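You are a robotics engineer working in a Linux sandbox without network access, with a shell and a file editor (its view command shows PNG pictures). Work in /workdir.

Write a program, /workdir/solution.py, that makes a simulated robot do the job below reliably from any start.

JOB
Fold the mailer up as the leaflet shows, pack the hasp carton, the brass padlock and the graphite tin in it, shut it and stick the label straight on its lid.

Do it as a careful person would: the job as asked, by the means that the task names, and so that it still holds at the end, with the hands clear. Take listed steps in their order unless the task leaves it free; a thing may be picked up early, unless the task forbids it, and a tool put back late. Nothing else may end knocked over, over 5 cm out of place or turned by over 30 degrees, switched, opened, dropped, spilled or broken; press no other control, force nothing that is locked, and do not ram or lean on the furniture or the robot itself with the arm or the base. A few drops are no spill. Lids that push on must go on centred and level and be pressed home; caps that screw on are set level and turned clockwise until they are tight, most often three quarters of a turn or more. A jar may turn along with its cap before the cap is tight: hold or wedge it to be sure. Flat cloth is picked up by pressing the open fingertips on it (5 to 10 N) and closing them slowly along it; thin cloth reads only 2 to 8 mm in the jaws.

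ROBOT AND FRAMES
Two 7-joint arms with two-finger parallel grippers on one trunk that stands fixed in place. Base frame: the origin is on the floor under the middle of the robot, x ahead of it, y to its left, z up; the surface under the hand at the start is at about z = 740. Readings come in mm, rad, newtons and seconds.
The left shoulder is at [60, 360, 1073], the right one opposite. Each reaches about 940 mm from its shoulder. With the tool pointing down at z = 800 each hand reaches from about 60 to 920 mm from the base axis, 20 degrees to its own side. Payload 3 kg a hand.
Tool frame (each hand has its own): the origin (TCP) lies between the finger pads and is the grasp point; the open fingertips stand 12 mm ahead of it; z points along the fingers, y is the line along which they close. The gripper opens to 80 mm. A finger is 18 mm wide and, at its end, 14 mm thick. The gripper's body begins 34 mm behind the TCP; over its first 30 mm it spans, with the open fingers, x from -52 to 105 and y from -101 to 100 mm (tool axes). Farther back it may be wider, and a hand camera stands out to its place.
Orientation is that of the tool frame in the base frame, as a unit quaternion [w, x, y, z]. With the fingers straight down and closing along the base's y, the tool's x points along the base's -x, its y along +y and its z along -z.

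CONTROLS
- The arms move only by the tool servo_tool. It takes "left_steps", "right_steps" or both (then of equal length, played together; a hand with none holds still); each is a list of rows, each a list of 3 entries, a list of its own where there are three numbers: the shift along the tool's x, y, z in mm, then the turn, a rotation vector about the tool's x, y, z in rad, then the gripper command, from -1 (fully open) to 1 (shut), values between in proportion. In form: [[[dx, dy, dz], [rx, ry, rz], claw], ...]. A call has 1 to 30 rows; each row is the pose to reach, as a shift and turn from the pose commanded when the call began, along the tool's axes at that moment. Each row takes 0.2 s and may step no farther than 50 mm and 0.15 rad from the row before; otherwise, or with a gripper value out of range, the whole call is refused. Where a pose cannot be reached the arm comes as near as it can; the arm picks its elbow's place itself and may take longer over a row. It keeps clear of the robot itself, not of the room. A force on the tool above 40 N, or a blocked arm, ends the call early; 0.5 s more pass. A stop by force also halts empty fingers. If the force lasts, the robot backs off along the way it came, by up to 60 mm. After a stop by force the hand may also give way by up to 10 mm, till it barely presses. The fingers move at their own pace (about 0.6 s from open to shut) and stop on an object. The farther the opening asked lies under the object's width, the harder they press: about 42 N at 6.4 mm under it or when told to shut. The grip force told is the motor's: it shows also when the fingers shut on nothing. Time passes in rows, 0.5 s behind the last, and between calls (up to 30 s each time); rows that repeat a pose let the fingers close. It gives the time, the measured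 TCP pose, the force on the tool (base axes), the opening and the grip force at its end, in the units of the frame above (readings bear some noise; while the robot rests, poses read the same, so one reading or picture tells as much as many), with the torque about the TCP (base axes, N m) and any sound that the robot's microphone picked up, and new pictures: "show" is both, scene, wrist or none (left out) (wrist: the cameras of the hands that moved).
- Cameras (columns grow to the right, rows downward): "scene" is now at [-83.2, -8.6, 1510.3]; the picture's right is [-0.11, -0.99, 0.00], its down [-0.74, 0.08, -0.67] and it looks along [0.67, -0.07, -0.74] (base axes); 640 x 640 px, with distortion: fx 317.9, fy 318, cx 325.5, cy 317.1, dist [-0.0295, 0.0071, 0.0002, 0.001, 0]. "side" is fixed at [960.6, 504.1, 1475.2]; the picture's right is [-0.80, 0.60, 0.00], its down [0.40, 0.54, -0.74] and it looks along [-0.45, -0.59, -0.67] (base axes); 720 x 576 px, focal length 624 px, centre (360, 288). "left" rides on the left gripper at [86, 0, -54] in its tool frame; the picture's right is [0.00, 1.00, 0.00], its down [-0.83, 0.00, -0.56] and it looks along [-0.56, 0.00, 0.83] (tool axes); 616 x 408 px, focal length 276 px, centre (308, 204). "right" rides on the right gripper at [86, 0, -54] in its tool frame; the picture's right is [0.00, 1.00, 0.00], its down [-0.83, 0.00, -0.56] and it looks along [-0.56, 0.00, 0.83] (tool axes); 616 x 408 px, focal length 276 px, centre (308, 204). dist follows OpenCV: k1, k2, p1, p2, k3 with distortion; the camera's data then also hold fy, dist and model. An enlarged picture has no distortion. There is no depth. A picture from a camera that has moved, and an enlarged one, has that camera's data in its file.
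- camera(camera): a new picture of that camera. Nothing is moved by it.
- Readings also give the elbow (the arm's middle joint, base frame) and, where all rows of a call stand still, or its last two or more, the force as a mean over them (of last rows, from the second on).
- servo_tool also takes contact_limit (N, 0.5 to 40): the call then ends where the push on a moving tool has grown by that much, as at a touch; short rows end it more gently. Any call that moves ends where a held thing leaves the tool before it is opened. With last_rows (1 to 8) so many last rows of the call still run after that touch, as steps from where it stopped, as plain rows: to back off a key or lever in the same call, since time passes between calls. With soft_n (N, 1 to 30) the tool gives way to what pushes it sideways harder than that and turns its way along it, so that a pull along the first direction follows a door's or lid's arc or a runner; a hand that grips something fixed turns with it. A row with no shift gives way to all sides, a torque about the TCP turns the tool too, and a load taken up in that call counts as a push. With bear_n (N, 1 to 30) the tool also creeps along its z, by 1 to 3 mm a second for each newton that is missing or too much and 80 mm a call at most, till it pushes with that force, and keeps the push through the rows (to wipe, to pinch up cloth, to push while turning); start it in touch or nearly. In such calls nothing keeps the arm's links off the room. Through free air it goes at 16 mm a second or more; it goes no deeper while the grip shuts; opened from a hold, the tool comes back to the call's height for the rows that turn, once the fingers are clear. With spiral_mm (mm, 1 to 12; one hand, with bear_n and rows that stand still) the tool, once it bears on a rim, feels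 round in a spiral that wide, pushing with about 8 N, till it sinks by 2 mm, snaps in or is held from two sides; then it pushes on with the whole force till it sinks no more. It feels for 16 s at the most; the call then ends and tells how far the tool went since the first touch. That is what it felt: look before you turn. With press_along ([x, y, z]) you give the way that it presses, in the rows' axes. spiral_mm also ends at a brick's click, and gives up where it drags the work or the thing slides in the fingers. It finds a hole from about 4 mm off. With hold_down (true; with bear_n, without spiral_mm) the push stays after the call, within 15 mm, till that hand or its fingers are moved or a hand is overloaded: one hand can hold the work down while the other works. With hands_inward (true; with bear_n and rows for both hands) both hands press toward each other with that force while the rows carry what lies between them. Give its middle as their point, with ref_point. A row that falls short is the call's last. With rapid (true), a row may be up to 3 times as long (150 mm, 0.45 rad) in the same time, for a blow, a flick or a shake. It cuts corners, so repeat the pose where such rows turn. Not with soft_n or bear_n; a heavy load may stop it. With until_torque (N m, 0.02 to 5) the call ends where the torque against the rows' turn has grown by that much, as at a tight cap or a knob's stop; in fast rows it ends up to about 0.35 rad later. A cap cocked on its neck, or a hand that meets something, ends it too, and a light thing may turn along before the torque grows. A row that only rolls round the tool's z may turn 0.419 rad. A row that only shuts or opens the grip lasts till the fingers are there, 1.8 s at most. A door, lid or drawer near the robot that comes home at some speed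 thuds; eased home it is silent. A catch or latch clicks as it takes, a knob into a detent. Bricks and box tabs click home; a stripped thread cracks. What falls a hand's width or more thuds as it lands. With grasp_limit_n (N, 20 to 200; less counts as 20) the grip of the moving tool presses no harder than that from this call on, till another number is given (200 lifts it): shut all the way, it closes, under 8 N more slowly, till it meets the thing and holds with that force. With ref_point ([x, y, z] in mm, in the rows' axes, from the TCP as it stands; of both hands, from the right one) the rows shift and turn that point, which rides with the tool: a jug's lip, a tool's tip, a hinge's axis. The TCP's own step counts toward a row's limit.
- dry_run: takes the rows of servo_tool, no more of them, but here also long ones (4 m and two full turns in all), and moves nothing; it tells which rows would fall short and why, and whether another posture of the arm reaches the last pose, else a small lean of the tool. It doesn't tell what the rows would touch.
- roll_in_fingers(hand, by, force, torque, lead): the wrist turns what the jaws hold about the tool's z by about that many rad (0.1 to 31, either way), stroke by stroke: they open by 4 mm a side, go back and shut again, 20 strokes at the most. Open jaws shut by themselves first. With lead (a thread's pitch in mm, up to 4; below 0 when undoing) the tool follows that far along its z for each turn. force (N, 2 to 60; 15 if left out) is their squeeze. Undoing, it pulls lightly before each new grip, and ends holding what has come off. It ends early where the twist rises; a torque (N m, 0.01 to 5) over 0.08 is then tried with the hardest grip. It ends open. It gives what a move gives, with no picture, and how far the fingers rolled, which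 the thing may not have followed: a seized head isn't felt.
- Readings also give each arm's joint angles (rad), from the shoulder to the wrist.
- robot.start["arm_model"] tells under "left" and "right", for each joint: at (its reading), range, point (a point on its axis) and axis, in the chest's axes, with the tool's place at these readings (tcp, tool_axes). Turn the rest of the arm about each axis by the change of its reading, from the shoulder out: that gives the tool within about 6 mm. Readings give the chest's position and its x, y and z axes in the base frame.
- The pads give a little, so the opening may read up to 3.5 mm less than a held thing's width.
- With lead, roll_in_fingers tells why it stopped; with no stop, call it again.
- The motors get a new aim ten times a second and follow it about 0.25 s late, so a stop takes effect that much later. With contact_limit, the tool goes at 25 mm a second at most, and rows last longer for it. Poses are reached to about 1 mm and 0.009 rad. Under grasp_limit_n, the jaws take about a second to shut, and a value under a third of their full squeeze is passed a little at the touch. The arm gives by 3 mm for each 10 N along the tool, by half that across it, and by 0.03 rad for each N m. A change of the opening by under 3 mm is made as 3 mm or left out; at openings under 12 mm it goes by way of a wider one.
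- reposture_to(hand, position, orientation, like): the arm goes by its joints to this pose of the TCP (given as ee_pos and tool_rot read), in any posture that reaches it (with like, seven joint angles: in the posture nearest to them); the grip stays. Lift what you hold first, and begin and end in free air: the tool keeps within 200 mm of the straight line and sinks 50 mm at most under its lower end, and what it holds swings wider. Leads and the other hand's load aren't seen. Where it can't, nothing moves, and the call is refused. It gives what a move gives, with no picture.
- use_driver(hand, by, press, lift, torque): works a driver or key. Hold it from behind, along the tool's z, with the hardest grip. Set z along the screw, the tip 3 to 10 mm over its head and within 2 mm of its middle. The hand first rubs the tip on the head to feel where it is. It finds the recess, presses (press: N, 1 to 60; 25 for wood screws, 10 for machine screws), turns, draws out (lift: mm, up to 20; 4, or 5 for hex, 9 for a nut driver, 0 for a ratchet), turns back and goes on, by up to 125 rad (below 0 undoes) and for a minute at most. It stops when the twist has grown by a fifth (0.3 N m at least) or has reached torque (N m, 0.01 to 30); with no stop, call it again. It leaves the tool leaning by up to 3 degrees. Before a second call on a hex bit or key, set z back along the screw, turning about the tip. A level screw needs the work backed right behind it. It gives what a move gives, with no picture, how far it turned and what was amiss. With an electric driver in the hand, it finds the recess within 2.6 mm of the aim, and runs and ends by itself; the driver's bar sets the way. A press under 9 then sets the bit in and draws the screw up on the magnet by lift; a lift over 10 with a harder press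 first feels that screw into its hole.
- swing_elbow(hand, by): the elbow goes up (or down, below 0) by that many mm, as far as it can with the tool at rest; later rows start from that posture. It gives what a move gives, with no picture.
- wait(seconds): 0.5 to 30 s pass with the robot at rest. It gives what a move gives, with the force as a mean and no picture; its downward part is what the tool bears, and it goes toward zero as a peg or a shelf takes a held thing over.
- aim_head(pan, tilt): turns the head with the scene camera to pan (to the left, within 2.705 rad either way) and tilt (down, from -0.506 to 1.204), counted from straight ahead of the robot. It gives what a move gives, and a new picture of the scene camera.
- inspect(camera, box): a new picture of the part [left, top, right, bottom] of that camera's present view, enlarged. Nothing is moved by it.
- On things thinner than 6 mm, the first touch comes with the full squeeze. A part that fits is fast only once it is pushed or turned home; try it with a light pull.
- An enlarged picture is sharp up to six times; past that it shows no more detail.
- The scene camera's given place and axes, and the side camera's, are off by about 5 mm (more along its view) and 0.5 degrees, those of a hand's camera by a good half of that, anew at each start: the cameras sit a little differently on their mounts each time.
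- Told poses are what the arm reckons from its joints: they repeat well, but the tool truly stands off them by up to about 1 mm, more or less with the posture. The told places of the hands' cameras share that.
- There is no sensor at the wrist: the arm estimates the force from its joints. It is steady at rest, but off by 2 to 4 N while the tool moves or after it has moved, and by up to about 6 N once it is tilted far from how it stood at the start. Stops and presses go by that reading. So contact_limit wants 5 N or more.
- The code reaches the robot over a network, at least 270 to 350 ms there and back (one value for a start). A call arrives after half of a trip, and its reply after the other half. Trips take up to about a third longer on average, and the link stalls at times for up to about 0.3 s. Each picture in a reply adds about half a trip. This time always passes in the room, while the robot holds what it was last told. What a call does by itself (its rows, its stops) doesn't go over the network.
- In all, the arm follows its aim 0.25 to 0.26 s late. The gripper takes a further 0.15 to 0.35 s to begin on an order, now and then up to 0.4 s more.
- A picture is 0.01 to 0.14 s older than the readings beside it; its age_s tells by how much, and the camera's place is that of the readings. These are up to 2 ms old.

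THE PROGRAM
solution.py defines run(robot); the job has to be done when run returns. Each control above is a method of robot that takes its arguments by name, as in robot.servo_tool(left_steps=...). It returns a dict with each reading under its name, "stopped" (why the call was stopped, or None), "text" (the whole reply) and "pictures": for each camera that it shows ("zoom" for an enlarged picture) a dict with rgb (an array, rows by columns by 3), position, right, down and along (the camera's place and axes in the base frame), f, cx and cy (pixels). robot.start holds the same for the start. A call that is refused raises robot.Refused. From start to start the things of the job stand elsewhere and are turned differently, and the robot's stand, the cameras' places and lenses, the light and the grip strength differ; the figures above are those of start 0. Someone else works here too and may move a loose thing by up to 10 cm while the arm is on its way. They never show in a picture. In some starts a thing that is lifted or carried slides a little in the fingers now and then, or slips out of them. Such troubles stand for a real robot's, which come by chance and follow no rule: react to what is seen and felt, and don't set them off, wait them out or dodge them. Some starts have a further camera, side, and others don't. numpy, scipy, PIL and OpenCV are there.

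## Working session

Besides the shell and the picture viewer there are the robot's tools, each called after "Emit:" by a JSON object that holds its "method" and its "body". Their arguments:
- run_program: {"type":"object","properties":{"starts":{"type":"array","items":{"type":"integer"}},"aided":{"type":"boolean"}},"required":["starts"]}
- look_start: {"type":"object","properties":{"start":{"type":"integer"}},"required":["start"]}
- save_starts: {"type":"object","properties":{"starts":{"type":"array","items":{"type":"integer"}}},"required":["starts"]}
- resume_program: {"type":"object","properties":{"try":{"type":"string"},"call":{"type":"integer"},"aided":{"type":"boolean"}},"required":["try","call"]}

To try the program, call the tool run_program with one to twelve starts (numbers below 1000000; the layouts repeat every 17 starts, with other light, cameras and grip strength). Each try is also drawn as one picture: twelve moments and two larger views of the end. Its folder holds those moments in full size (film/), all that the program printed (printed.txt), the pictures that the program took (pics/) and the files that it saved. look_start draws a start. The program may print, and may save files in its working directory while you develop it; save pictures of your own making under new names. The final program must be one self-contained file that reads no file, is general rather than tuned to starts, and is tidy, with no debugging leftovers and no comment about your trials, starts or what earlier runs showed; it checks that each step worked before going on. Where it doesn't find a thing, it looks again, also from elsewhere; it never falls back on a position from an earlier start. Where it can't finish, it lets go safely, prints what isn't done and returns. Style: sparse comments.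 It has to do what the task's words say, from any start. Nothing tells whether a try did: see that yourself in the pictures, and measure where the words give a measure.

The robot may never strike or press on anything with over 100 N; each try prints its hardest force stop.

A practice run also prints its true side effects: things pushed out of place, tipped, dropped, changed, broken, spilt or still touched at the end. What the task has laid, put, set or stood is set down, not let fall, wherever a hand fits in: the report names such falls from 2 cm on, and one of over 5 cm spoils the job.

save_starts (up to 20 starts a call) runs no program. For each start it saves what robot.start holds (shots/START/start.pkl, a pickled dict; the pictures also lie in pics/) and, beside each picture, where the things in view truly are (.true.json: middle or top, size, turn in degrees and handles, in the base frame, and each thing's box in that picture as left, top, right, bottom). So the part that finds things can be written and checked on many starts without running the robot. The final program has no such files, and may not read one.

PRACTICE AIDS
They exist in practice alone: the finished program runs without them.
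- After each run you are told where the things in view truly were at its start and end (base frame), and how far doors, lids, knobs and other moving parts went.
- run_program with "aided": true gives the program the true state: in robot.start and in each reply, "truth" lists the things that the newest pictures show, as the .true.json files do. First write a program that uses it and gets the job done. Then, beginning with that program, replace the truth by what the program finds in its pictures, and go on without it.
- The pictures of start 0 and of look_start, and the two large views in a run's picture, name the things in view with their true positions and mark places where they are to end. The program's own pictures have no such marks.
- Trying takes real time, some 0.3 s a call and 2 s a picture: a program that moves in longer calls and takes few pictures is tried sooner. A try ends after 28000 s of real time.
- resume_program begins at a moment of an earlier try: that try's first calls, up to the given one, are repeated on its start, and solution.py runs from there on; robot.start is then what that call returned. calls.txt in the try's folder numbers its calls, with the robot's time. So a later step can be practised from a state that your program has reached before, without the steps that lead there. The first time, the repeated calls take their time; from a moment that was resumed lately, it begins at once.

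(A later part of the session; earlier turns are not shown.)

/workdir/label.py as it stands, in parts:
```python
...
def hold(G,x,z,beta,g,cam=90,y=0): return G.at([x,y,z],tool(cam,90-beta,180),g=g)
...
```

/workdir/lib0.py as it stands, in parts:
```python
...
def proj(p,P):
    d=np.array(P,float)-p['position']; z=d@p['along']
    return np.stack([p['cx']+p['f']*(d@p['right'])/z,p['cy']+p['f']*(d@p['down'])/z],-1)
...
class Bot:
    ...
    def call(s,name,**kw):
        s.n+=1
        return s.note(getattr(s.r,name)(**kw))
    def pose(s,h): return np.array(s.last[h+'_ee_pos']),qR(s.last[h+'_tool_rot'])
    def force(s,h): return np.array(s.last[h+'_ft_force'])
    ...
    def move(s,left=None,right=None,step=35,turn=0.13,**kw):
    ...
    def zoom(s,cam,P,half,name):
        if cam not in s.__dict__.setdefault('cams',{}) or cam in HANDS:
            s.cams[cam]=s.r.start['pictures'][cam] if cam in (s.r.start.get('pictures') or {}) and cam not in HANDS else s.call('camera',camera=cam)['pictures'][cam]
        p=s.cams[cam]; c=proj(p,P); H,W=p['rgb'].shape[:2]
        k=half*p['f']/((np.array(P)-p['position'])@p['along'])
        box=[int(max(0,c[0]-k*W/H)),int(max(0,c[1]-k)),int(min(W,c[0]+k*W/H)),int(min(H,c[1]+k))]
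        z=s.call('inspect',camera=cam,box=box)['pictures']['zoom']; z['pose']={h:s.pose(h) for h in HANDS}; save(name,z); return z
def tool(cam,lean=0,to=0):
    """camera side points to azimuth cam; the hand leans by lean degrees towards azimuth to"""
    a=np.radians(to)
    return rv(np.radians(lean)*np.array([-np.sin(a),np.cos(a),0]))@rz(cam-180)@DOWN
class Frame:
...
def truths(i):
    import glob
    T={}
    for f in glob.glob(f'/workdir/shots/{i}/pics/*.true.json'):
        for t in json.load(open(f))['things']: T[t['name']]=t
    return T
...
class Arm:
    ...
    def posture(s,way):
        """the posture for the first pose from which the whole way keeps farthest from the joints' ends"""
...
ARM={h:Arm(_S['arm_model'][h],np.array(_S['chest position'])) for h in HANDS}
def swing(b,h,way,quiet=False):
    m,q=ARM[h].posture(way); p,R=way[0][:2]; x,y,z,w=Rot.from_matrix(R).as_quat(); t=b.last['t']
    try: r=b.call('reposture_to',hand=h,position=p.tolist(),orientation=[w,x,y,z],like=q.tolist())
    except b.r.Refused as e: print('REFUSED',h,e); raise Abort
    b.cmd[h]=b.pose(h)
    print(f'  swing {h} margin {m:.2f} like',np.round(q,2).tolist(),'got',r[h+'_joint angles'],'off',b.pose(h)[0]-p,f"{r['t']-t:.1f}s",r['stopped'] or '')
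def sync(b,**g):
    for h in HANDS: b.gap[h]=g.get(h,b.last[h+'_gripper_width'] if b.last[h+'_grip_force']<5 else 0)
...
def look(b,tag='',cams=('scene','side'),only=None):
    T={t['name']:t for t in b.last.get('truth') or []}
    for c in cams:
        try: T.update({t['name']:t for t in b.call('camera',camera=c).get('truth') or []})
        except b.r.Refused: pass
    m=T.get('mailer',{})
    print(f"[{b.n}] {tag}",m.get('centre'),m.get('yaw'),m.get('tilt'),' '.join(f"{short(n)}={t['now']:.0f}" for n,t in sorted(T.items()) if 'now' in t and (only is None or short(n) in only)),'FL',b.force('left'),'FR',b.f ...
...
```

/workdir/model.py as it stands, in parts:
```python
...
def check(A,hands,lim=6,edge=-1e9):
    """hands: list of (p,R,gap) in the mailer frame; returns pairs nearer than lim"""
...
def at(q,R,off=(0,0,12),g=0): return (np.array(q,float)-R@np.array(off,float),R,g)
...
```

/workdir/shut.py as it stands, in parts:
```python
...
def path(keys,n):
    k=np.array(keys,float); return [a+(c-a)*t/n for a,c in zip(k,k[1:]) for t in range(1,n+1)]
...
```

```bash
cd /workdir && ./lg 058 | tail -30; ./mont 5 380 'p*.png' 's*.png'
```

```text
[1] label None None None FL [-0.6 0.3 -0.1] FR [-0.1 -0.4 -0.4] w 60.1 49.8
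[(np.float64(0.5214769895402008), 90), (np.float64(0.5673250484518798), -90)]
 swing right margin 0.52 like [0.61, 0.34, -0.56, 2.3, -1.92, 0.35, 0.96] got [0.576, 0.328, -0.518, 2.299, -1.92, 0.36, 0.941] off [ 0.5 -0.7 0.4] 7.5s 
 swing left margin 0.51 like [-0.62, 1.21, 1.3, 1.6, -0.31, 1.53, -1.88] got [-0.607, 1.189, 1.276, 1.593, -0.288, 1.531, -1.901] off [ 0.6 -0.5 -0.3] 4.9s 
p1_held [675, -374, 821] -122 0 [-3.3 1.2 -1.5] [ 3. -0.3 0.5] 0.7
p2_x-11 [675, -374, 821] -122 0 [ 1.1 -1.1 -1.4] [ 3. -0.3 0.5] 0.7
p3_x-13 [675, -374, 821] -122 0 [ 3.6 -3.1 -1.5] [ 3.1 -0.2 0.4] 0.7
p4_x-15 [675, -374, 821] -122 0 [ 5.1 -4.1 -1.5] [ 3. -0.3 0.4] 0.7
p5_x-18 [675, -374, 821] -122 0 [ 8.3 -4.5 -1.8] [ 3.1 -0.3 0.4] 0.7
p6_x-21 [674, -373, 821] -122 0 [11.6 -3.9 -1.4] [ 3. -0.3 0.5] 0.3
p7_x-25 [671, -371, 821] -122 0 [12.5 -7.1 -1.8] [ 2.9 -0.3 0.4] 0.3
p8_x-30 [666, -368, 821] -122 0 [ 6.8 -4.4 -1.1] [ 3. -0.4 0.4] 0.3
p9_x-36 [661, -365, 821] -122 0 [ 8.5 -6. -0.9] [ 2.9 -0.2 0.5] 0.3
p10_x-44 [655, -361, 821] -122 0 [10.4 -4.9 0.2] [ 3.1 -0.3 0.3] 0.3
 heard: thud, thud
p11_laid [501, -107, 821] -94 0 [ -6.7 -10.7 11.7] [ 2.4 -0.7 -0.4] 0.3
 stopped: stopped in row 8 (left hand): the force on the tool passed its limit at 49 N (the readings are from after the 
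[43] ABORT [371, -70, 66] -67 173 FL [ 2.8 -0.9 3.9] FR [ 0.6 1.1 -9.2] w 0 0.3 t537
total calls: 285 537.2 s servo_tool
```

View /workdir/tmp/a.png

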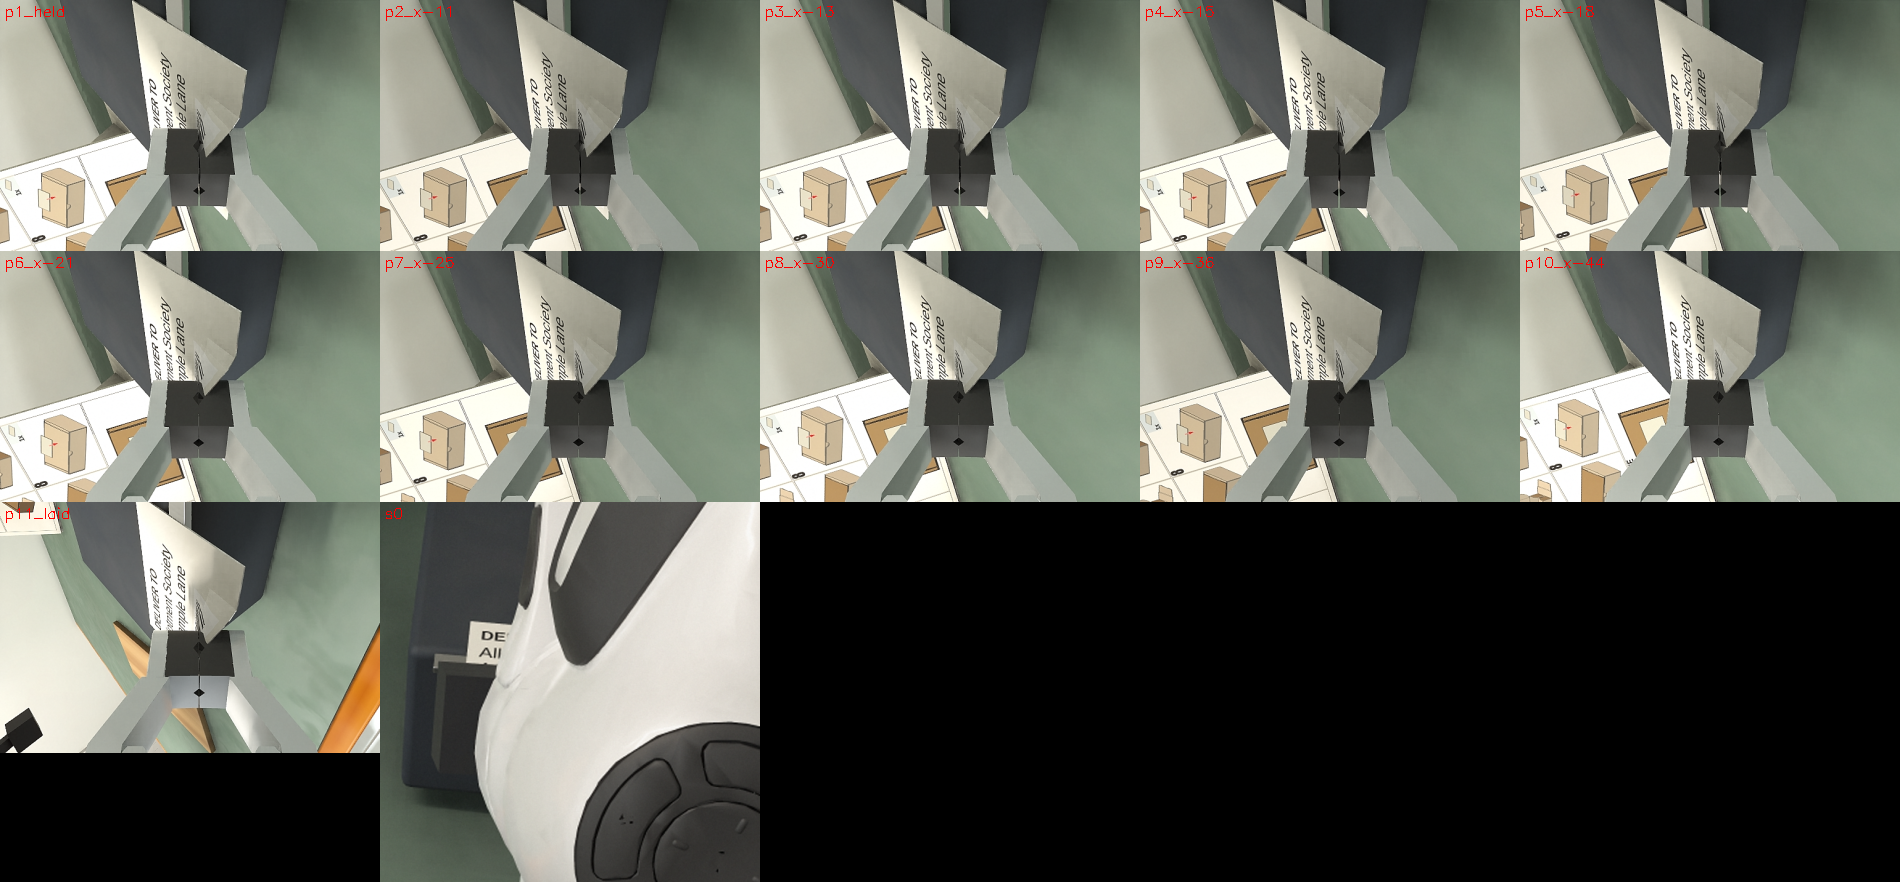

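```bash
cd /workdir && cat >> label.py <<'E'
def shot2(b,n,G):
    b.k=getattr(b,'k',0)+1; n=f'p{b.k}_{n}'; P=b.pose('right'); b.zoom('side',G.p([0,0,80]),45,n); b.zoom('right',G.p([0,0,78]),45,'q'+n)
    print(n,G.inv(b.T['label']['centre']),b.T['label']['yaw'],b.T['label']['tilt'],G.inv(b.T['label feeder']['centre']),b.T['label feeder']['tilt'],'F',G.R.T@b.force('right'),b.last['right_gripper_width'])
def label(b,B=42):
    look(b,'label',('scene',),''); F=Frame([498,-84],0); t=b.T['label']; G=Frame(t['centre'],t['yaw']+90); V=-20; cam=-90
    swing(b,'left',[F.at([-50,420,200],tool(180))])
    v=G.at([-15,-95,80],tool(-90,45,-90),(0,0,0),80)
    swing(b,'right',[(v[0]+[0,0,100],v[1]),v]); b.move(right=[v]); b.zoom('right',G.p([0,0,76]),45,'v0'); b.zoom('right',G.p([40,0,50]),110,'v1')
    b.move(right=[(v[0]+[0,0,100],v[1])])
    way=[hold(G,-60,130,B,24,cam),hold(G,-9,76,B,24,cam),hold(G,20,110,100,0,cam)]
    swing(b,'right',way)
    b.move(right=[hold(G,-45,83,B,32,cam),hold(G,-25,83,B,32,cam),hold(G,-15,83,B,32,cam)]); shot2(b,'open',G)
    b.move(right=[hold(G,-15,83,B,g,cam) for g in(22,22,14,14,7,7,0,0)],grasp_limit_n=20); shot2(b,'held',G)
    for x,z,be in((-13,86,52),(-10,89,64),(-6,91,76),(-2,93,88),(2,95,95),(6,97,100),(10,100,100),(14,104,100),(18,110,100),(22,118,100)):
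        b.move(right=[hold(G,x,z,be,0,cam)],step=3); shot2(b,f'b{be}',G)
        if np.linalg.norm(b.force('right'))>16: break
E
cat > solution.py <<'E'
import sys; sys.path.insert(0,'/workdir')
from label import *
@dev
def run(b):
    sync(b); label(b)
E
```

```text
(no output)
```

Emit:
{"method": "resume_program", "body": {"try": "054_start16", "call": 242, "aided": true}}

```text
start 16: the program ran to its end; ended at 538 s after 58 calls; force stops 0; side effects: none; picture: runs/059_start16/film.png
truly, at the start (base frame, mm): mailer middle [541.0, -78.0, 741.0], turned -81.0 degrees; hasp carton middle [680.0, 253.0, 757.0], turned -69.0 degrees; mailer inside top [545.0, -78.0, 743.0], turned -81.0 degrees; brass padlock middle [613.0, 232.0, 757.0], turned 12.0 degrees; graphite tin middle [749.0, 275.0, 757.0], turned -72.0 degrees; label middle [675.0, -374.0, 816.0], turned -122.0 degrees; mailer right back ear middle [641.0, -179.0, 741.0], turned to 0.0 degrees (shut 90.0, open 0.0); mailer right lid wing middle [725.0, -155.0, 741.0], turned to 0.0 degrees (shut 90.0, open 0.0); mailer right wall top middle [564.0, -231.0, 741.0], turned to 0.0 degrees (shut 90.0, open 0.0); mailer right outer wall middle [559.0, -199.0, 741.0], turned to -0.0 degrees (shut 90.0, open 0.0); mailer right inner wall middle [569.0, -263.0, 741.0], turned to 0.0 degrees (shut 90.0, open 0.0); mailer back wall middle [625.0, -65.0, 741.0], turned to -0.0 degrees (shut 90.0, open 0.0); label feeder middle [725.0, -405.0, 777.0], turned -122.0 degrees; order board middle [680.0, 253.0, 744.0], turned -72.0 degrees; mailer lid middle [708.0, -53.0, 741.0], turned to -0.0 degrees (shut 90.0, open 0.0); mailer right front ear middle [475.0, -204.0, 741.0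], turned to -0.0 degrees (shut 90.0, open 0.0)
truly, at the end (base frame, mm): label middle [675.0, -374.0, 816.0], turned -122.0 degrees; label feeder middle [725.0, -405.0, 777.0], turned -122.0 degrees; mailer right wall top middle [499.0, -174.0, 800.0], turned to 88.8 degrees (shut 90.0, open 0.0); mailer right outer wall middle [499.0, -177.0, 771.0], turned to 89.5 degrees (shut 90.0, open 0.0); mailer right inner wall middle [499.0, -170.0, 771.0], turned to 90.4 degrees (shut 90.0, open 0.0); mailer right lid wing middle [499.0, -166.0, 777.0], turned to 88.9 degrees (shut 90.0, open 0.0); order board middle [680.0, 253.0, 744.0], turned -72.0 degrees; mailer back wall middle [555.0, -83.0, 771.0], turned to 90.5 degrees (shut 90.0, open 0.0); mailer left wall top middle [498.0, 7.0, 800.0], turned to 86.1 degrees (shut 90.0, open 0.0); mailer lid middle [499.0, -84.0, 799.0], turned to 90.4 degrees (shut 90.0, open 0.0); mailer left outer wall middle [498.0, 10.0, 771.0], turned to 89.5 degrees (shut 90.0, open 0.0); mailer left inner wall middle [498.0, 3.0, 771.0], turned to 93.2 degrees (shut 90.0, open 0.0); mailer left lid wing middle [498.0, -1.0, 777.0], turned to 89.6 degrees (shut 90.0, open 0.0); mailer tuck flap middle [445.0, -84.0, 772.0], turned to 89.1 degrees (shut 90.0, open 0.0); mailer front wall middle [442.0, -84.0, 770.0], turned to 89.5 degrees (shut 90.0, open 0.0); mailer leaflet middle [1020.0, -108.0, 873.0], turned -104.0 degrees
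truly, parts that move: mailer right back ear turns from 90 (shut) to 0 (open) degrees: 0 at the start, 0 to 0 on the way, 0 at the end; mailer right lid wing turns from 90 (shut) to 0 (open) degrees: 0 at the start, 0 to 88.9 on the way, 88.9 at the end; mailer right wall top turns from 90 (shut) to 0 (open) degrees: 0 at the start, 0 to 88.8 on the way, 88.8 at the end; mailer right outer wall turns from 90 (shut) to 0 (open) degrees: -0 at the start, -0 to 89.5 on the way, 89.5 at the end; mailer right inner wall turns from 90 (shut) to 0 (open) degrees: 0 at the start, 0 to 90.4 on the way, 90.4 at the end; mailer back wall turns from 90 (shut) to 0 (open) degrees: -0 at the start, -0 to 90.5 on the way, 90.5 at the end; mailer lid turns from 90 (shut) to 0 (open) degrees: -0 at the start, -0 to 90.4 on the way, 90.4 at the end; mailer right front ear turns from 90 (shut) to 0 (open) degrees: -0 at the start, -0 to -0 on the way, -0 at the end
```

```bash
cd /workdir && ./lg | tail -30; ./mont 5 380 'v*.png' 'p*.png' 'qp*.png'
```

```text
[1] label None None None FL [-0.6 0.3 -0.1] FR [-0.1 -0.4 -0.4] w 60.1 49.8
 swing left margin 0.31 like [0.07, -0.29, -0, 2.73, -0, 0.7, 0.06] got [0.07, -0.283, -0.01, 2.723, 0, 0.705, 0.059] off [0.5 0.1 0. ] 2.5s 
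 swing right margin 0.79 like [-0.8, 0.28, 0.51, 2.25, 1.05, 0.74, -2.17] got [-0.785, 0.281, 0.49, 2.244, 1.044, 0.745, -2.168] off [ 0.2 -0.7 0. ] 2.8s 
 swing right margin 0.74 like [0.61, 0.34, -0.56, 2.3, -1.92, 0.35, 0.96] got [0.574, 0.328, -0.517, 2.299, -1.932, 0.361, 0.96] off [ 0.3 -0.3 -0. ] 5.3s 
p1_open [ 0. 0. 76.] -122 0 [58.8 0.2 37. ] 0 F [-1. 0.2 -0.4] 32
p2_held [ 0. 0. 81.] -122 0 [58.8 0.2 37. ] 0 F [-2.8 -0.6 -1.1] 0.3
p3_b52 [ 0. 0. 82.] -122 0 [58.8 0.2 37. ] 0 F [-3.1 1.9 -5.4] 0.3
p4_b64 [ 0. 0. 83.] -122 0 [58.8 0.2 37. ] 0 F [-6.4 1.5 -6.1] 0.3
p5_b76 [ 0. 0. 84.] -122 0 [58.8 0.2 37. ] 0 F [-10.9 0.7 -4.1] 0
p6_b88 [ 0. 0. 76.] -122 0 [58.8 0.2 37. ] 0 F [-6.6 -1.4 -0.3] 0.3
 stopped: stopped in row 1 (right hand): the held thing left the tool; the commanded pose is now the measured one
p7_b95 [ 0. 0. 76.] -122 0 [58.8 0.2 37. ] 0 F [-0.9 -0.8 -0.8] 0
p8_b100 [ 0. 0. 76.] -122 0 [58.8 0.2 37. ] 0 F [-1.8 -0.7 -0.1] 0
p9_b100 [ 0. 0. 76.] -122 0 [58.8 0.2 37. ] 0 F [-0.4 -0.8 -0.9] 0
p10_b100 [ 0. 0. 76.] -122 0 [58.8 0.2 37. ] 0 F [0.2 0.2 0.6] 0
p11_b100 [ 0. 0. 76.] -122 0 [58.8 0.2 37. ] 0 F [-0.7 -0.6 -0.3] 0
p12_b100 [ 0. 0. 76.] -122 0 [58.8 0.2 37. ] 0 F [-0.3 -0.2 -1.5] 0
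total calls: 300 537.5 s inspect
```

View /workdir/tmp/a.png

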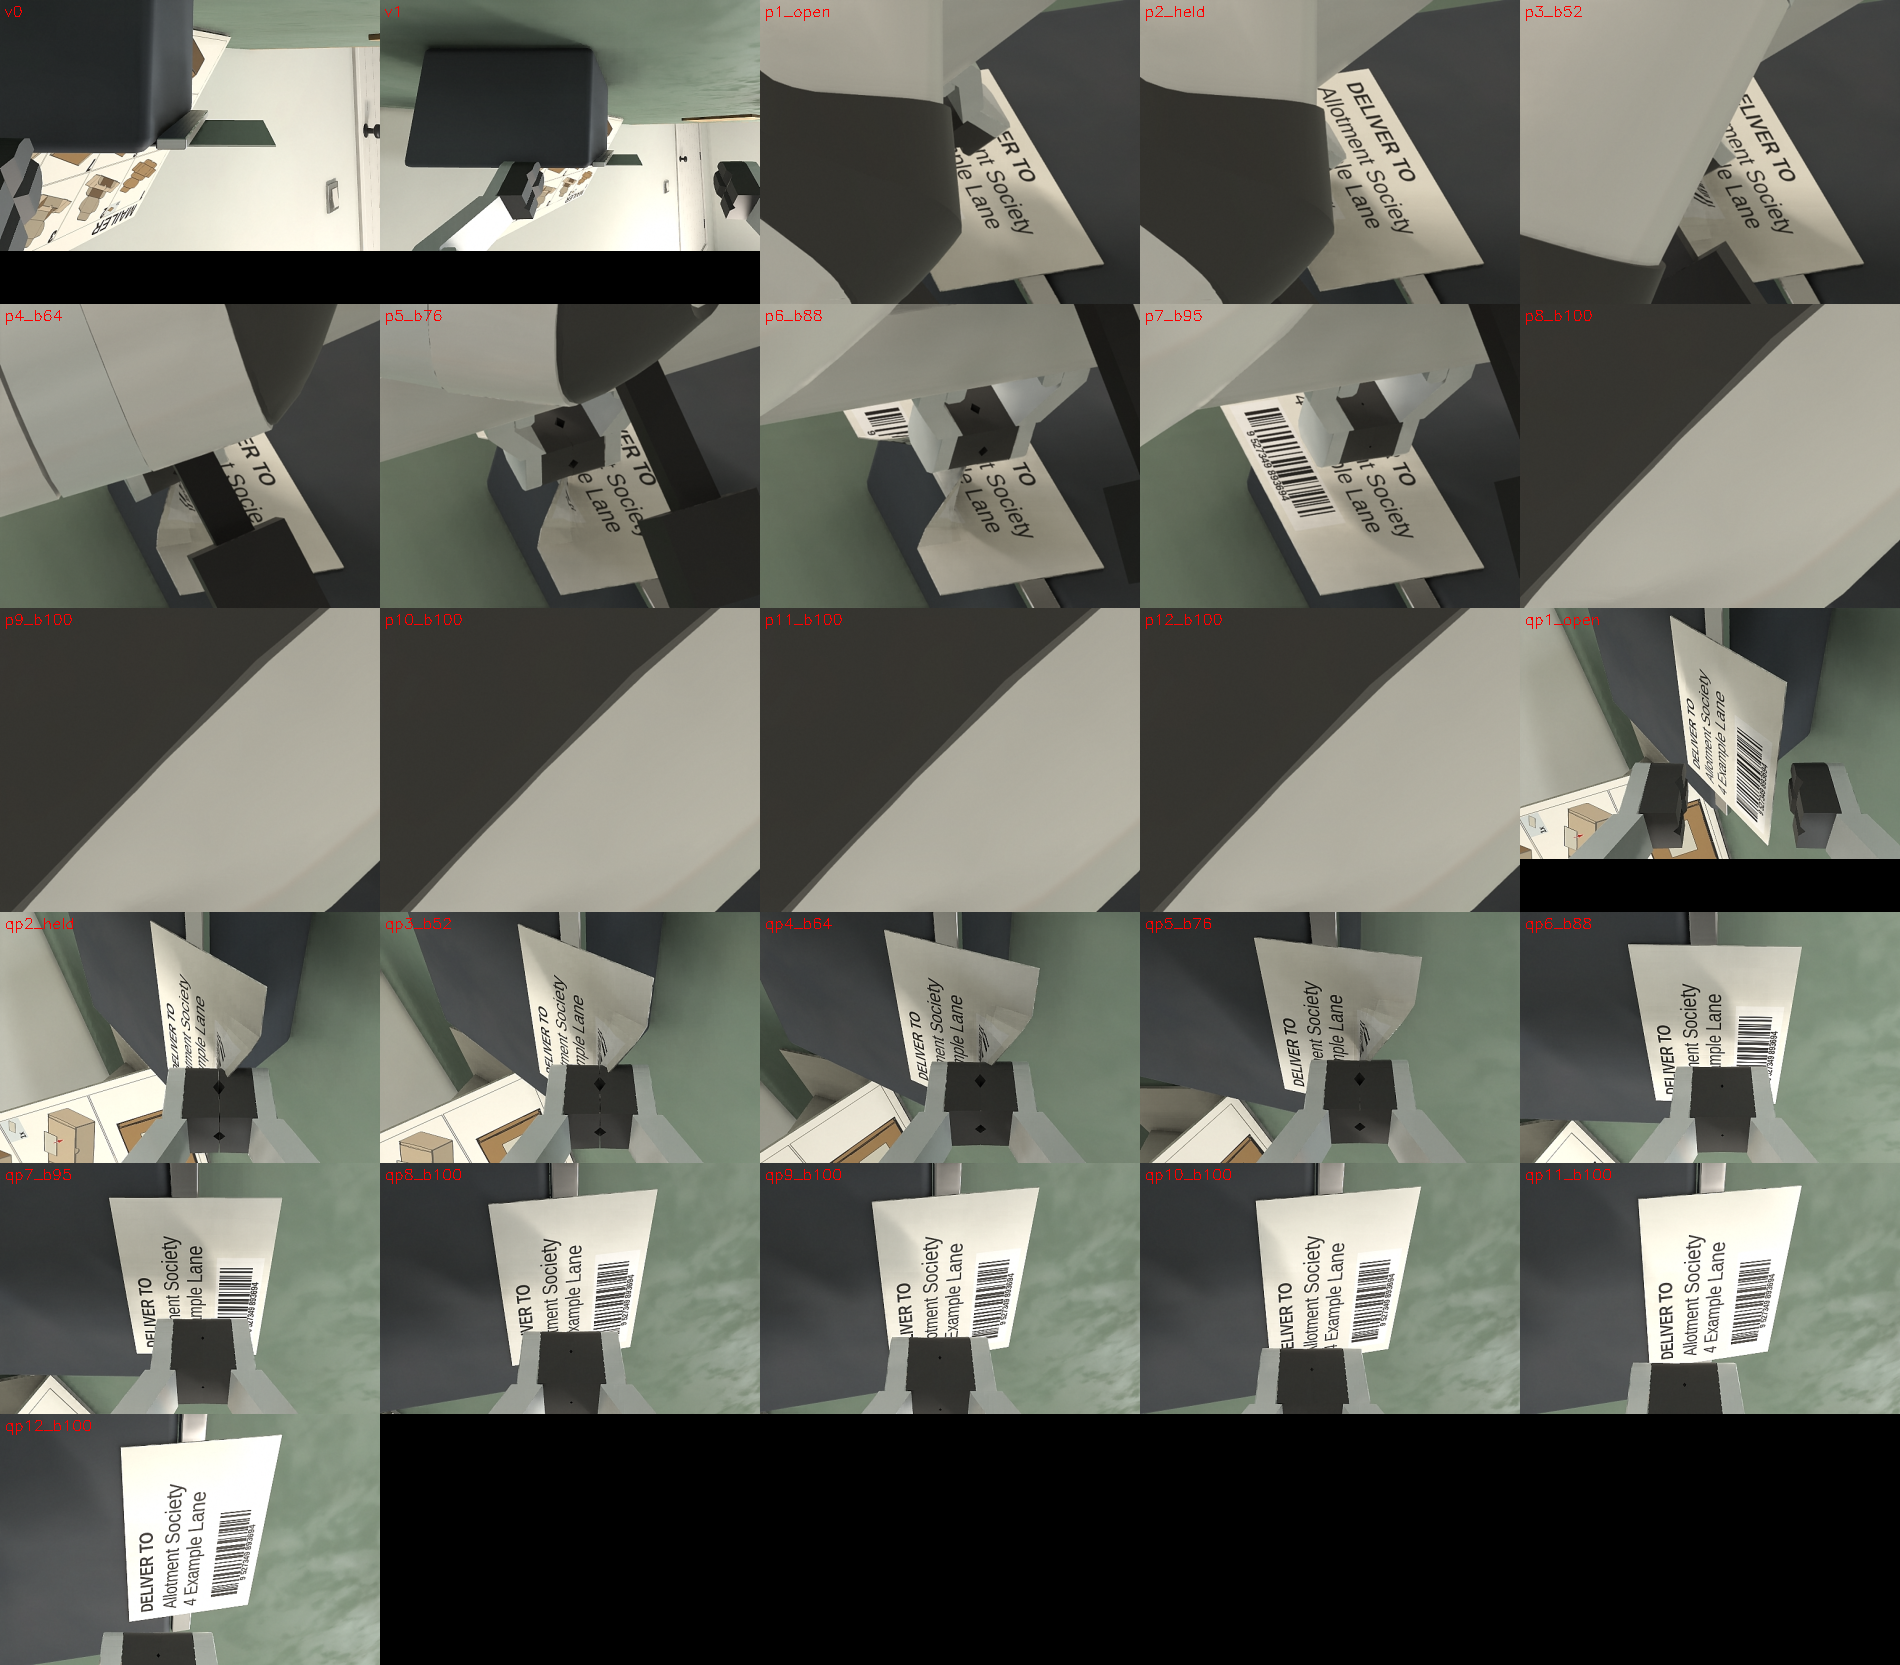

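```bash
cd /workdir && ./lg 055 | tail -12; ./lg 056 | tail -12; cat runs/057_start16/printed.txt | tail; sed -n '243,275p' runs/057_start16/calls.txt; python3 - <<'E'
import pickle,numpy as np,cv2,sys
sys.path.insert(0,'/workdir')
from lib0 import *
p=pickle.load(open('runs/059_start16/v0.pkl','rb')); G=Frame([675,-374],-32)
im=p['rgb'][:,:,::-1].copy(); S=2; im=cv2.resize(im,None,fx=S,fy=S,interpolation=cv2.INTER_CUBIC)
for y,c in((-38,(0,0,255)),):
    for x in range(-25,26,5):
        q=proj(p,G.p([x,y,76]))*S; cv2.circle(im,tuple(np.int32(q)),2,c,-1)
cv2.imwrite('tmp/a.png',im[::-1,::-1])
E
```

```text
[1] label [498, -84, 741] -90 0 FL [-0.6 0.3 -0.1] FR [-0.1 -0.4 -0.4] w 60.1 49.8
[(np.float64(0.5214769895402008), 90), (np.float64(0.5173250484518798), -90)]
 swing right margin 0.52 like [0.79, 0.38, -0.74, 2.29, -1.92, 0.28, -2.14] got [0.757, 0.374, -0.707, 2.29, -1.922, 0.298, -2.15] off [-0.3 0.1 0.3] 4.5s 
l0 [675, -374, 816] -122 0 [-0.5 0.8 -1.3] [ 0.2 0.5 -0.2] 23.8
l1 [675, -374, 816] -122 0 [ 0. 0.9 -1.7] [ 0.3 0.4 -0.2] 23.8
 stopped: stopped in row 1 (right hand): the force on the tool passed its limit at 68 N (the readings are from after the
[9] ABORT [498, -84, 741] -90 0 LIW=93 LLW=90 LOW=90 LWT=86 L=90 RIW=90 RLW=89 ROW=90 RWT=89 FL [ 0.1 0.7 -0.7] FR [-4.4 0.5 2.5] w 60.1 0.3 t498
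total calls: 251 498.1 s servo_tool
[1] label None None None FL [-0.6 0.3 -0.1] FR [-0.1 -0.4 -0.4] w 60.1 49.8
total calls: 243 488.1 s camera
243 488.1 s camera
244 492.1 s reposture_to
245 493.7 s servo_tool
246 494.0 s camera
247 494.4 s inspect
248 496.2 s servo_tool
249 496.5 s camera
250 497.0 s inspect
251 499.3 s servo_tool
252 499.6 s camera
253 500.0 s inspect
254 502.6 s servo_tool
255 502.9 s camera
256 503.4 s inspect
257 509.5 s servo_tool
258 509.8 s camera
259 510.3 s inspect
260 511.8 s servo_tool
261 512.1 s camera
262 512.5 s inspect
263 514.1 s servo_tool
264 514.4 s camera
265 514.8 s inspect
266 517.2 s servo_tool
267 517.5 s camera
268 518.0 s inspect
269 521.5 s servo_tool
270 521.8 s camera
271 522.2 s inspect
272 522.7 s camera
273 523.2 s inspect
274 525.0 s servo_tool
275 525.3 s camera
```

View /workdir/tmp/a.png

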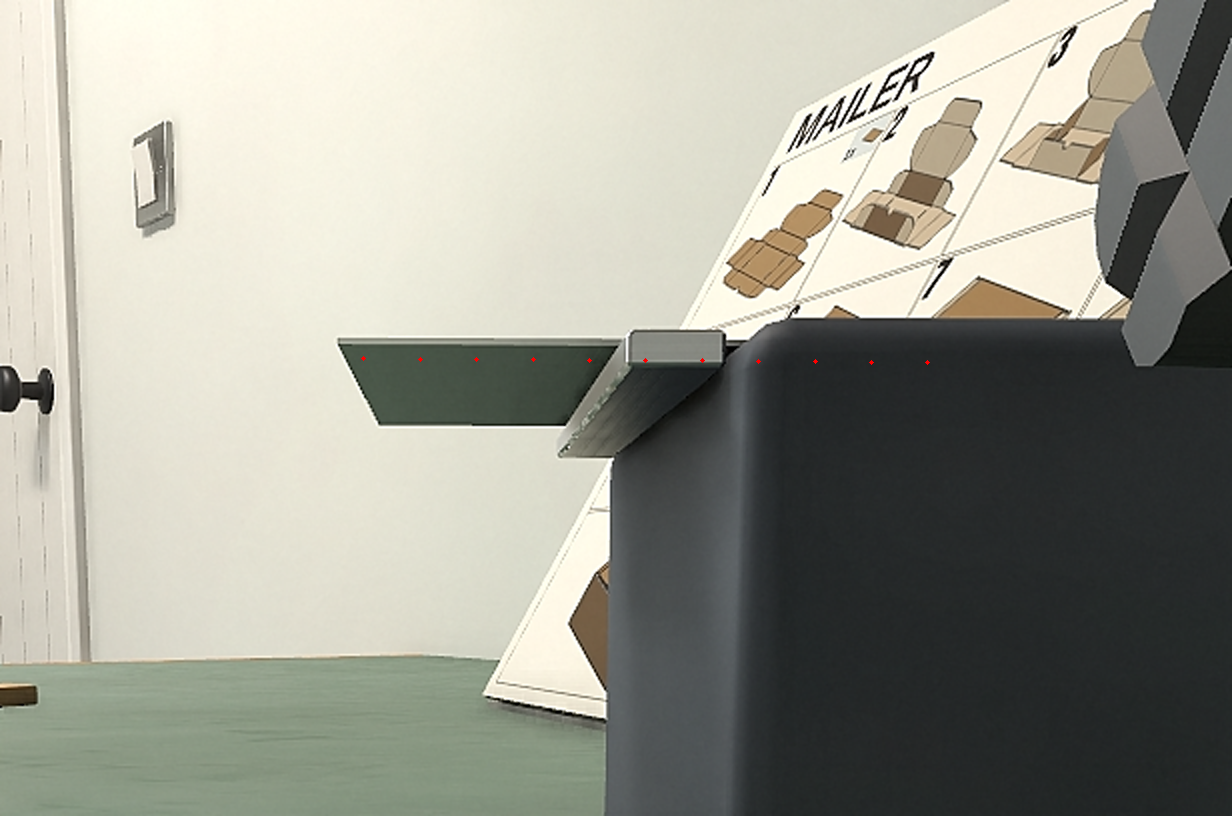

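```bash
cd /workdir && cat >> label.py <<'E'
def rep(b,n,G,pic=True):
    b.k=getattr(b,'k',0)+1; n=f'p{b.k}_{n}'; b.zoom('right',G.p([0,-10,78]),50,n)
    print(n,G.inv(b.T['label']['centre']),b.T['label']['yaw'],b.T['label']['tilt'],G.inv(b.T['label feeder']['centre']),b.T['label feeder']['tilt'],'F',G.R.T@b.force('right'),'M',np.round(G.R.T@b.last['right_wrist_torque'],2).tolist(),b.last['right_gripper_width'])
def label(b,B=42):
    look(b,'label',('scene',),''); F=Frame([498,-84],0); t=b.T['label']; G=Frame(t['centre'],t['yaw']+90); V=-20; cam=90; y=-28
    way=[hold(G,-60,130,B,24,cam),hold(G,-9,76,B,24,cam)]
    swing(b,'right',way)
    b.move(right=[hold(G,-45,79,B,32,cam,y),hold(G,-25,79,B,32,cam,y),hold(G,-11,79,B,32,cam,y)])
    b.move(right=[hold(G,-11,79,B,g,cam,y) for g in(22,22,14,14,7,7,0,0)],grasp_limit_n=30); rep(b,'held',G)
    for z in(81,83,85,87,89,92,95,99,104,110):
        b.move(right=[hold(G,-11,z,B,0,cam,y)],step=3); rep(b,f'z{z}',G)
        if np.linalg.norm(b.force('right'))>11:
            b.call('wait',seconds=10); rep(b,'waited',G); break
    else: return
    z-=3
    for r in(-8,-16,-24,-32,0,10,20,30):
        p,R,g=hold(G,-11,z,B,0,cam,y); tip=p+R@[0,0,12]; R=G.R@rx(r)@G.R.T@R
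        b.move(right=[(tip-R@[0,0,12],R,0)],step=3); rep(b,f'r{r}',G)
E
```

```text
(no output)
```

Emit:
{"method": "resume_program", "body": {"try": "054_start16", "call": 242, "aided": true}}

```text
start 16: the program ran to its end; ended at 518 s after 36 calls; force stops 0; side effects: lo label is still touched; picture: runs/060_start16/film.png
truly, at the start (base frame, mm): mailer middle [541.0, -78.0, 741.0], turned -81.0 degrees; hasp carton middle [680.0, 253.0, 757.0], turned -69.0 degrees; mailer inside top [545.0, -78.0, 743.0], turned -81.0 degrees; brass padlock middle [613.0, 232.0, 757.0], turned 12.0 degrees; graphite tin middle [749.0, 275.0, 757.0], turned -72.0 degrees; label middle [675.0, -374.0, 816.0], turned -122.0 degrees; mailer right back ear middle [641.0, -179.0, 741.0], turned to 0.0 degrees (shut 90.0, open 0.0); mailer right lid wing middle [725.0, -155.0, 741.0], turned to 0.0 degrees (shut 90.0, open 0.0); mailer right wall top middle [564.0, -231.0, 741.0], turned to 0.0 degrees (shut 90.0, open 0.0); mailer right outer wall middle [559.0, -199.0, 741.0], turned to -0.0 degrees (shut 90.0, open 0.0); mailer right inner wall middle [569.0, -263.0, 741.0], turned to 0.0 degrees (shut 90.0, open 0.0); mailer back wall middle [625.0, -65.0, 741.0], turned to -0.0 degrees (shut 90.0, open 0.0); label feeder middle [725.0, -405.0, 777.0], turned -122.0 degrees; order board middle [680.0, 253.0, 744.0], turned -72.0 degrees; mailer lid middle [708.0, -53.0, 741.0], turned to -0.0 degrees (shut 90.0, open 0.0); mailer right front ear middle [475.0, -204.0, 741.0], turned to -0.0 degrees (shut 90.0, open 0.0)
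truly, at the end (base frame, mm): label middle [672.0, -373.0, 839.0], turned -119.0 degrees; label feeder middle [725.0, -405.0, 777.0], turned -122.0 degrees; mailer left wall top middle [498.0, 7.0, 800.0], turned to 86.1 degrees (shut 90.0, open 0.0); mailer left outer wall middle [498.0, 10.0, 771.0], turned to 89.5 degrees (shut 90.0, open 0.0); mailer left lid wing middle [498.0, -1.0, 777.0], turned to 89.6 degrees (shut 90.0, open 0.0); mailer left inner wall middle [498.0, 3.0, 771.0], turned to 93.2 degrees (shut 90.0, open 0.0); mailer lid middle [499.0, -84.0, 799.0], turned to 90.4 degrees (shut 90.0, open 0.0); mailer right wall top middle [499.0, -174.0, 800.0], turned to 88.8 degrees (shut 90.0, open 0.0); mailer right outer wall middle [499.0, -177.0, 771.0], turned to 89.5 degrees (shut 90.0, open 0.0); mailer tuck flap middle [445.0, -84.0, 772.0], turned to 89.1 degrees (shut 90.0, open 0.0); mailer front wall middle [442.0, -84.0, 770.0], turned to 89.5 degrees (shut 90.0, open 0.0); mailer right inner wall middle [499.0, -170.0, 771.0], turned to 90.4 degrees (shut 90.0, open 0.0); mailer right lid wing middle [499.0, -166.0, 777.0], turned to 88.9 degrees (shut 90.0, open 0.0); mailer back wall middle [555.0, -83.0, 771.0], turned to 90.5 degrees (shut 90.0, open 0.0); order board middle [680.0, 253.0, 744.0], turned -72.0 degrees
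truly, parts that move: mailer right back ear turns from 90 (shut) to 0 (open) degrees: 0 at the start, 0 to 0 on the way, 0 at the end; mailer right lid wing turns from 90 (shut) to 0 (open) degrees: 0 at the start, 0 to 88.9 on the way, 88.9 at the end; mailer right wall top turns from 90 (shut) to 0 (open) degrees: 0 at the start, 0 to 88.8 on the way, 88.8 at the end; mailer right outer wall turns from 90 (shut) to 0 (open) degrees: -0 at the start, -0 to 89.5 on the way, 89.5 at the end; mailer right inner wall turns from 90 (shut) to 0 (open) degrees: 0 at the start, 0 to 90.4 on the way, 90.4 at the end; mailer back wall turns from 90 (shut) to 0 (open) degrees: -0 at the start, -0 to 90.5 on the way, 90.5 at the end; mailer lid turns from 90 (shut) to 0 (open) degrees: -0 at the start, -0 to 90.4 on the way, 90.4 at the end; mailer right front ear turns from 90 (shut) to 0 (open) degrees: -0 at the start, -0 to -0 on the way, -0 at the end
```

```bash
cd /workdir && ./lg | tail -30; ./mont 5 300 'p*.png'
```

```text
[1] label None None None FL [-0.6 0.3 -0.1] FR [-0.1 -0.4 -0.4] w 60.1 49.8
 swing right margin 0.74 like [0.79, 0.38, -0.74, 2.29, -1.92, 0.28, -2.14] got [0.761, 0.374, -0.71, 2.29, -1.911, 0.3, -2.155] off [-0.1 -0. 0.4] 4.3s 
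p1_held [ 1.7 1.1 81. ] -122 0 [58.8 0.2 37. ] 0 F [-0.8 0.4 -1.2] M [-0.06, -0.15, 0.13] 0.7
p2_z81 [ 1.7 1.1 82. ] -122 3 [58.8 0.2 37. ] 0 F [-1.5 -0. -0.5] M [-0.08, -0.08, 0.18] 0.7
p3_z83 [ 1.7 1.1 83. ] -121 10 [58.8 0.2 37. ] 0 F [-1.1 -0.5 -1.6] M [-0.08, -0.14, 0.24] 0.3
p4_z85 [ 1.7 1.1 84. ] -121 13 [58.8 0.2 37. ] 0 F [-0.8 0.2 -2. ] M [-0.1, -0.22, 0.16] 0.3
p5_z87 [ 0.8 0.5 85. ] -121 16 [58.8 0.2 37. ] 0 F [-1.2 0.2 -1.9] M [-0.15, -0.23, 0.17] 0.3
p6_z89 [ 0.8 0.5 86. ] -121 19 [58.8 0.2 37. ] 0 F [-1.3 -0.3 -1.3] M [-0.09, -0.17, 0.21] 0.3
p7_z92 [ 0.8 0.5 87. ] -121 24 [58.8 0.2 37. ] 0 F [ 0.3 -0.8 -1.8] M [-0.04, -0.13, 0.28] 0.3
p8_z95 [ 0. 0. 89.] -121 30 [58.8 0.2 37. ] 0 F [-1.2 0.9 -2.2] M [-0.14, -0.22, 0.16] 0.3
p9_z99 [-0.8 -0.5 91. ] -121 37 [58.8 0.2 37. ] 0 F [-1.7 0. -2. ] M [-0.08, -0.29, 0.21] 0.3
p10_z104 [-3.1 -0.7 93. ] -119 45 [58.8 0.2 37. ] 0 F [-0.5 -1. -1.3] M [0.06, -0.17, 0.33] 0.3
p11_z110 [-3.1 -0.7 99. ] -119 45 [58.8 0.2 37. ] 0 F [ 0.1 -1. -3.1] M [0.04, -0.31, 0.3] 0.3
total calls: 278 517.2 s inspect
```

View /workdir/tmp/a.png

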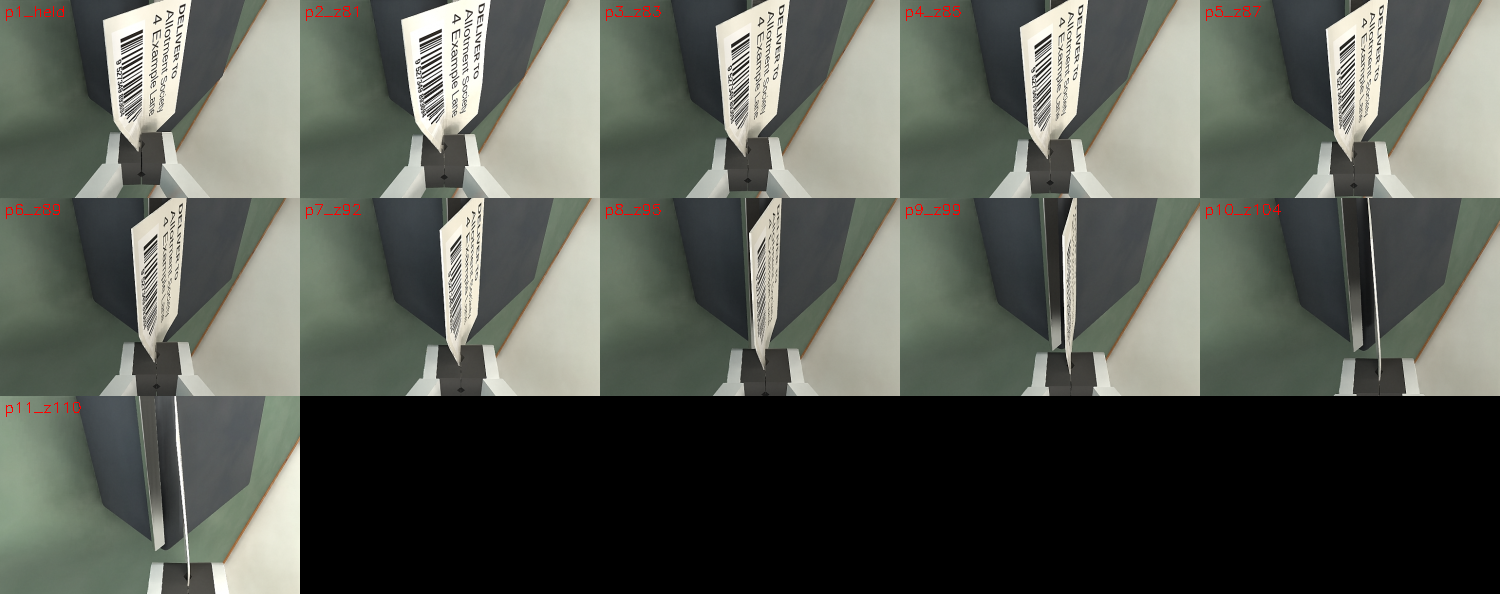

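```bash
cd /workdir && cat > tmp/c5.py <<'E'
import sys; sys.path.insert(0,'/workdir')
from label import *
import model
EDGE=[347,391,332,343,389,332,401,382,336,341,445,390,285,382,341,339,419]
def side(G,x,y,z,beta,g): return G.at([x,y,z],tool(180,90-beta,-90),g=g)
for i in range(17):
    T=truths(i); t=T['label']; G=Frame(t['centre'],t['yaw']+90); m=T['mailer']; F=Frame([EDGE[i]+78,m['centre'][1]],0)
    o=[]
    for B in(35,45,55):
        way=[side(G,-18,-70,110,B,30),side(G,-18,-23,84,B,30),side(G,-18,-23,130,B,30),side(F,-18,-43,130,B,0),side(F,-18,-43,72,B,0)]
        o.append(ARM['right'].posture(way)[0])
    l=[ARM['left'].posture([F.at([0,5,60],tool(180,L,90))])[0] for L in(20,35)]
    print(i,t['centre'],t['yaw']+90,F.c,np.round(o,2).tolist(),np.round(l,2).tolist())
F=Frame([0,0],0); F.c[2]=0
for B in(35,45,55):
    for cam,L in((180,20),(180,35),(180,45),(90,20),(90,35),(135,35)):
        l=F.at([0,5,60],tool(cam,L,90),g=0); print(B,cam,L,model.check({},[l,side(F,-18,-43,72,B,0)],lim=-99))
E
python3 tmp/c5.py
```

```text
0 [560.0, -371.0, 816.0] -15.0 [425. -24. 740.] [0.41, 0.42, 0.42] [0.59, 0.45]
1 [607.0, -278.0, 816.0] 7.0 [469.  39. 740.] [0.62, 0.63, 0.62] [0.59, 0.58]
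2 [518.0, -470.0, 816.0] 19.0 [410. -60. 740.] [0.32, 0.33, 0.33] [0.63, 0.41]
3 [571.0, -422.0, 816.0] 32.0 [421. -64. 740.] [0.35, 0.35, 0.35] [0.67, 0.43]
4 [567.0, -361.0, 816.0] -25.0 [467. -49. 740.] [0.49, 0.49, 0.49] [0.74, 0.54]
5 [507.0, -338.0, 816.0] -19.0 [410. -32. 740.] [0.36, 0.37, 0.38] [0.57, 0.41]
6 [523.0, -520.0, 816.0] -11.0 [ 479. -155.  740.] [0.45, 0.43, 0.42] [0.85, 0.6]
7 [600.0, -377.0, 816.0] -28.0 [ 460. -132.  740.] [0.4, 0.39, 0.38] [0.8, 0.54]
8 [478.0, -403.0, 816.0] -26.0 [414. -55. 740.] [0.34, 0.34, 0.33] [0.63, 0.42]
9 [539.0, -468.0, 816.0] -31.0 [ 419. -142.  740.] [0.28, 0.27, 0.26] [0.74, 0.46]
10 [565.0, -455.0, 816.0] 23.0 [ 523. -125.  740.] [0.59, 0.57, 0.56] [0.9, 0.67]
11 [556.0, -448.0, 816.0] -18.0 [ 468. -133.  740.] [0.43, 0.41, 0.4] [0.81, 0.56]
12 [461.0, -478.0, 816.0] -12.0 [ 363. -176.  740.] [0.12, 0.09, 0.07] [0.7, 0.38]
13 [620.0, -217.0, 816.0] -34.0 [460. -19. 740.] [0.32, 0.37, 0.5] [0.67, 0.53]
14 [556.0, -499.0, 816.0] 12.0 [ 419. -208.  740.] [0.28, 0.25, 0.23] [0.82, 0.52]
15 [470.0, -381.0, 816.0] -35.0 [417. -25. 740.] [0.13, 0.24, 0.22] [0.57, 0.43]
16 [675.0, -374.0, 816.0] -32.0 [497. -78. 740.] [0.45, 0.51, 0.52] [0.81, 0.6]
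35 180 20 HH body2-body:-18
35 180 35 HH body-body:-9
35 180 45 HH body-body:1
35 90 20 HH dark-body:18
35 90 35 HH tip--tip+:38
35 135 35 HH body2-body:7
45 180 20 HH body-body:-18
45 180 35 HH body-body:-18
45 180 45 HH body-body:-13
45 90 20 HH dark-body:2
45 90 35 HH dark-body:22
45 135 35 HH body2-body:-4
55 180 20 HH body-body:-18
55 180 35 HH body-body:-18
55 180 45 HH body-body:-18
55 90 20 HH dark-body:-13
55 90 35 HH dark-body:3
55 135 35 HH body2-body:-11
```

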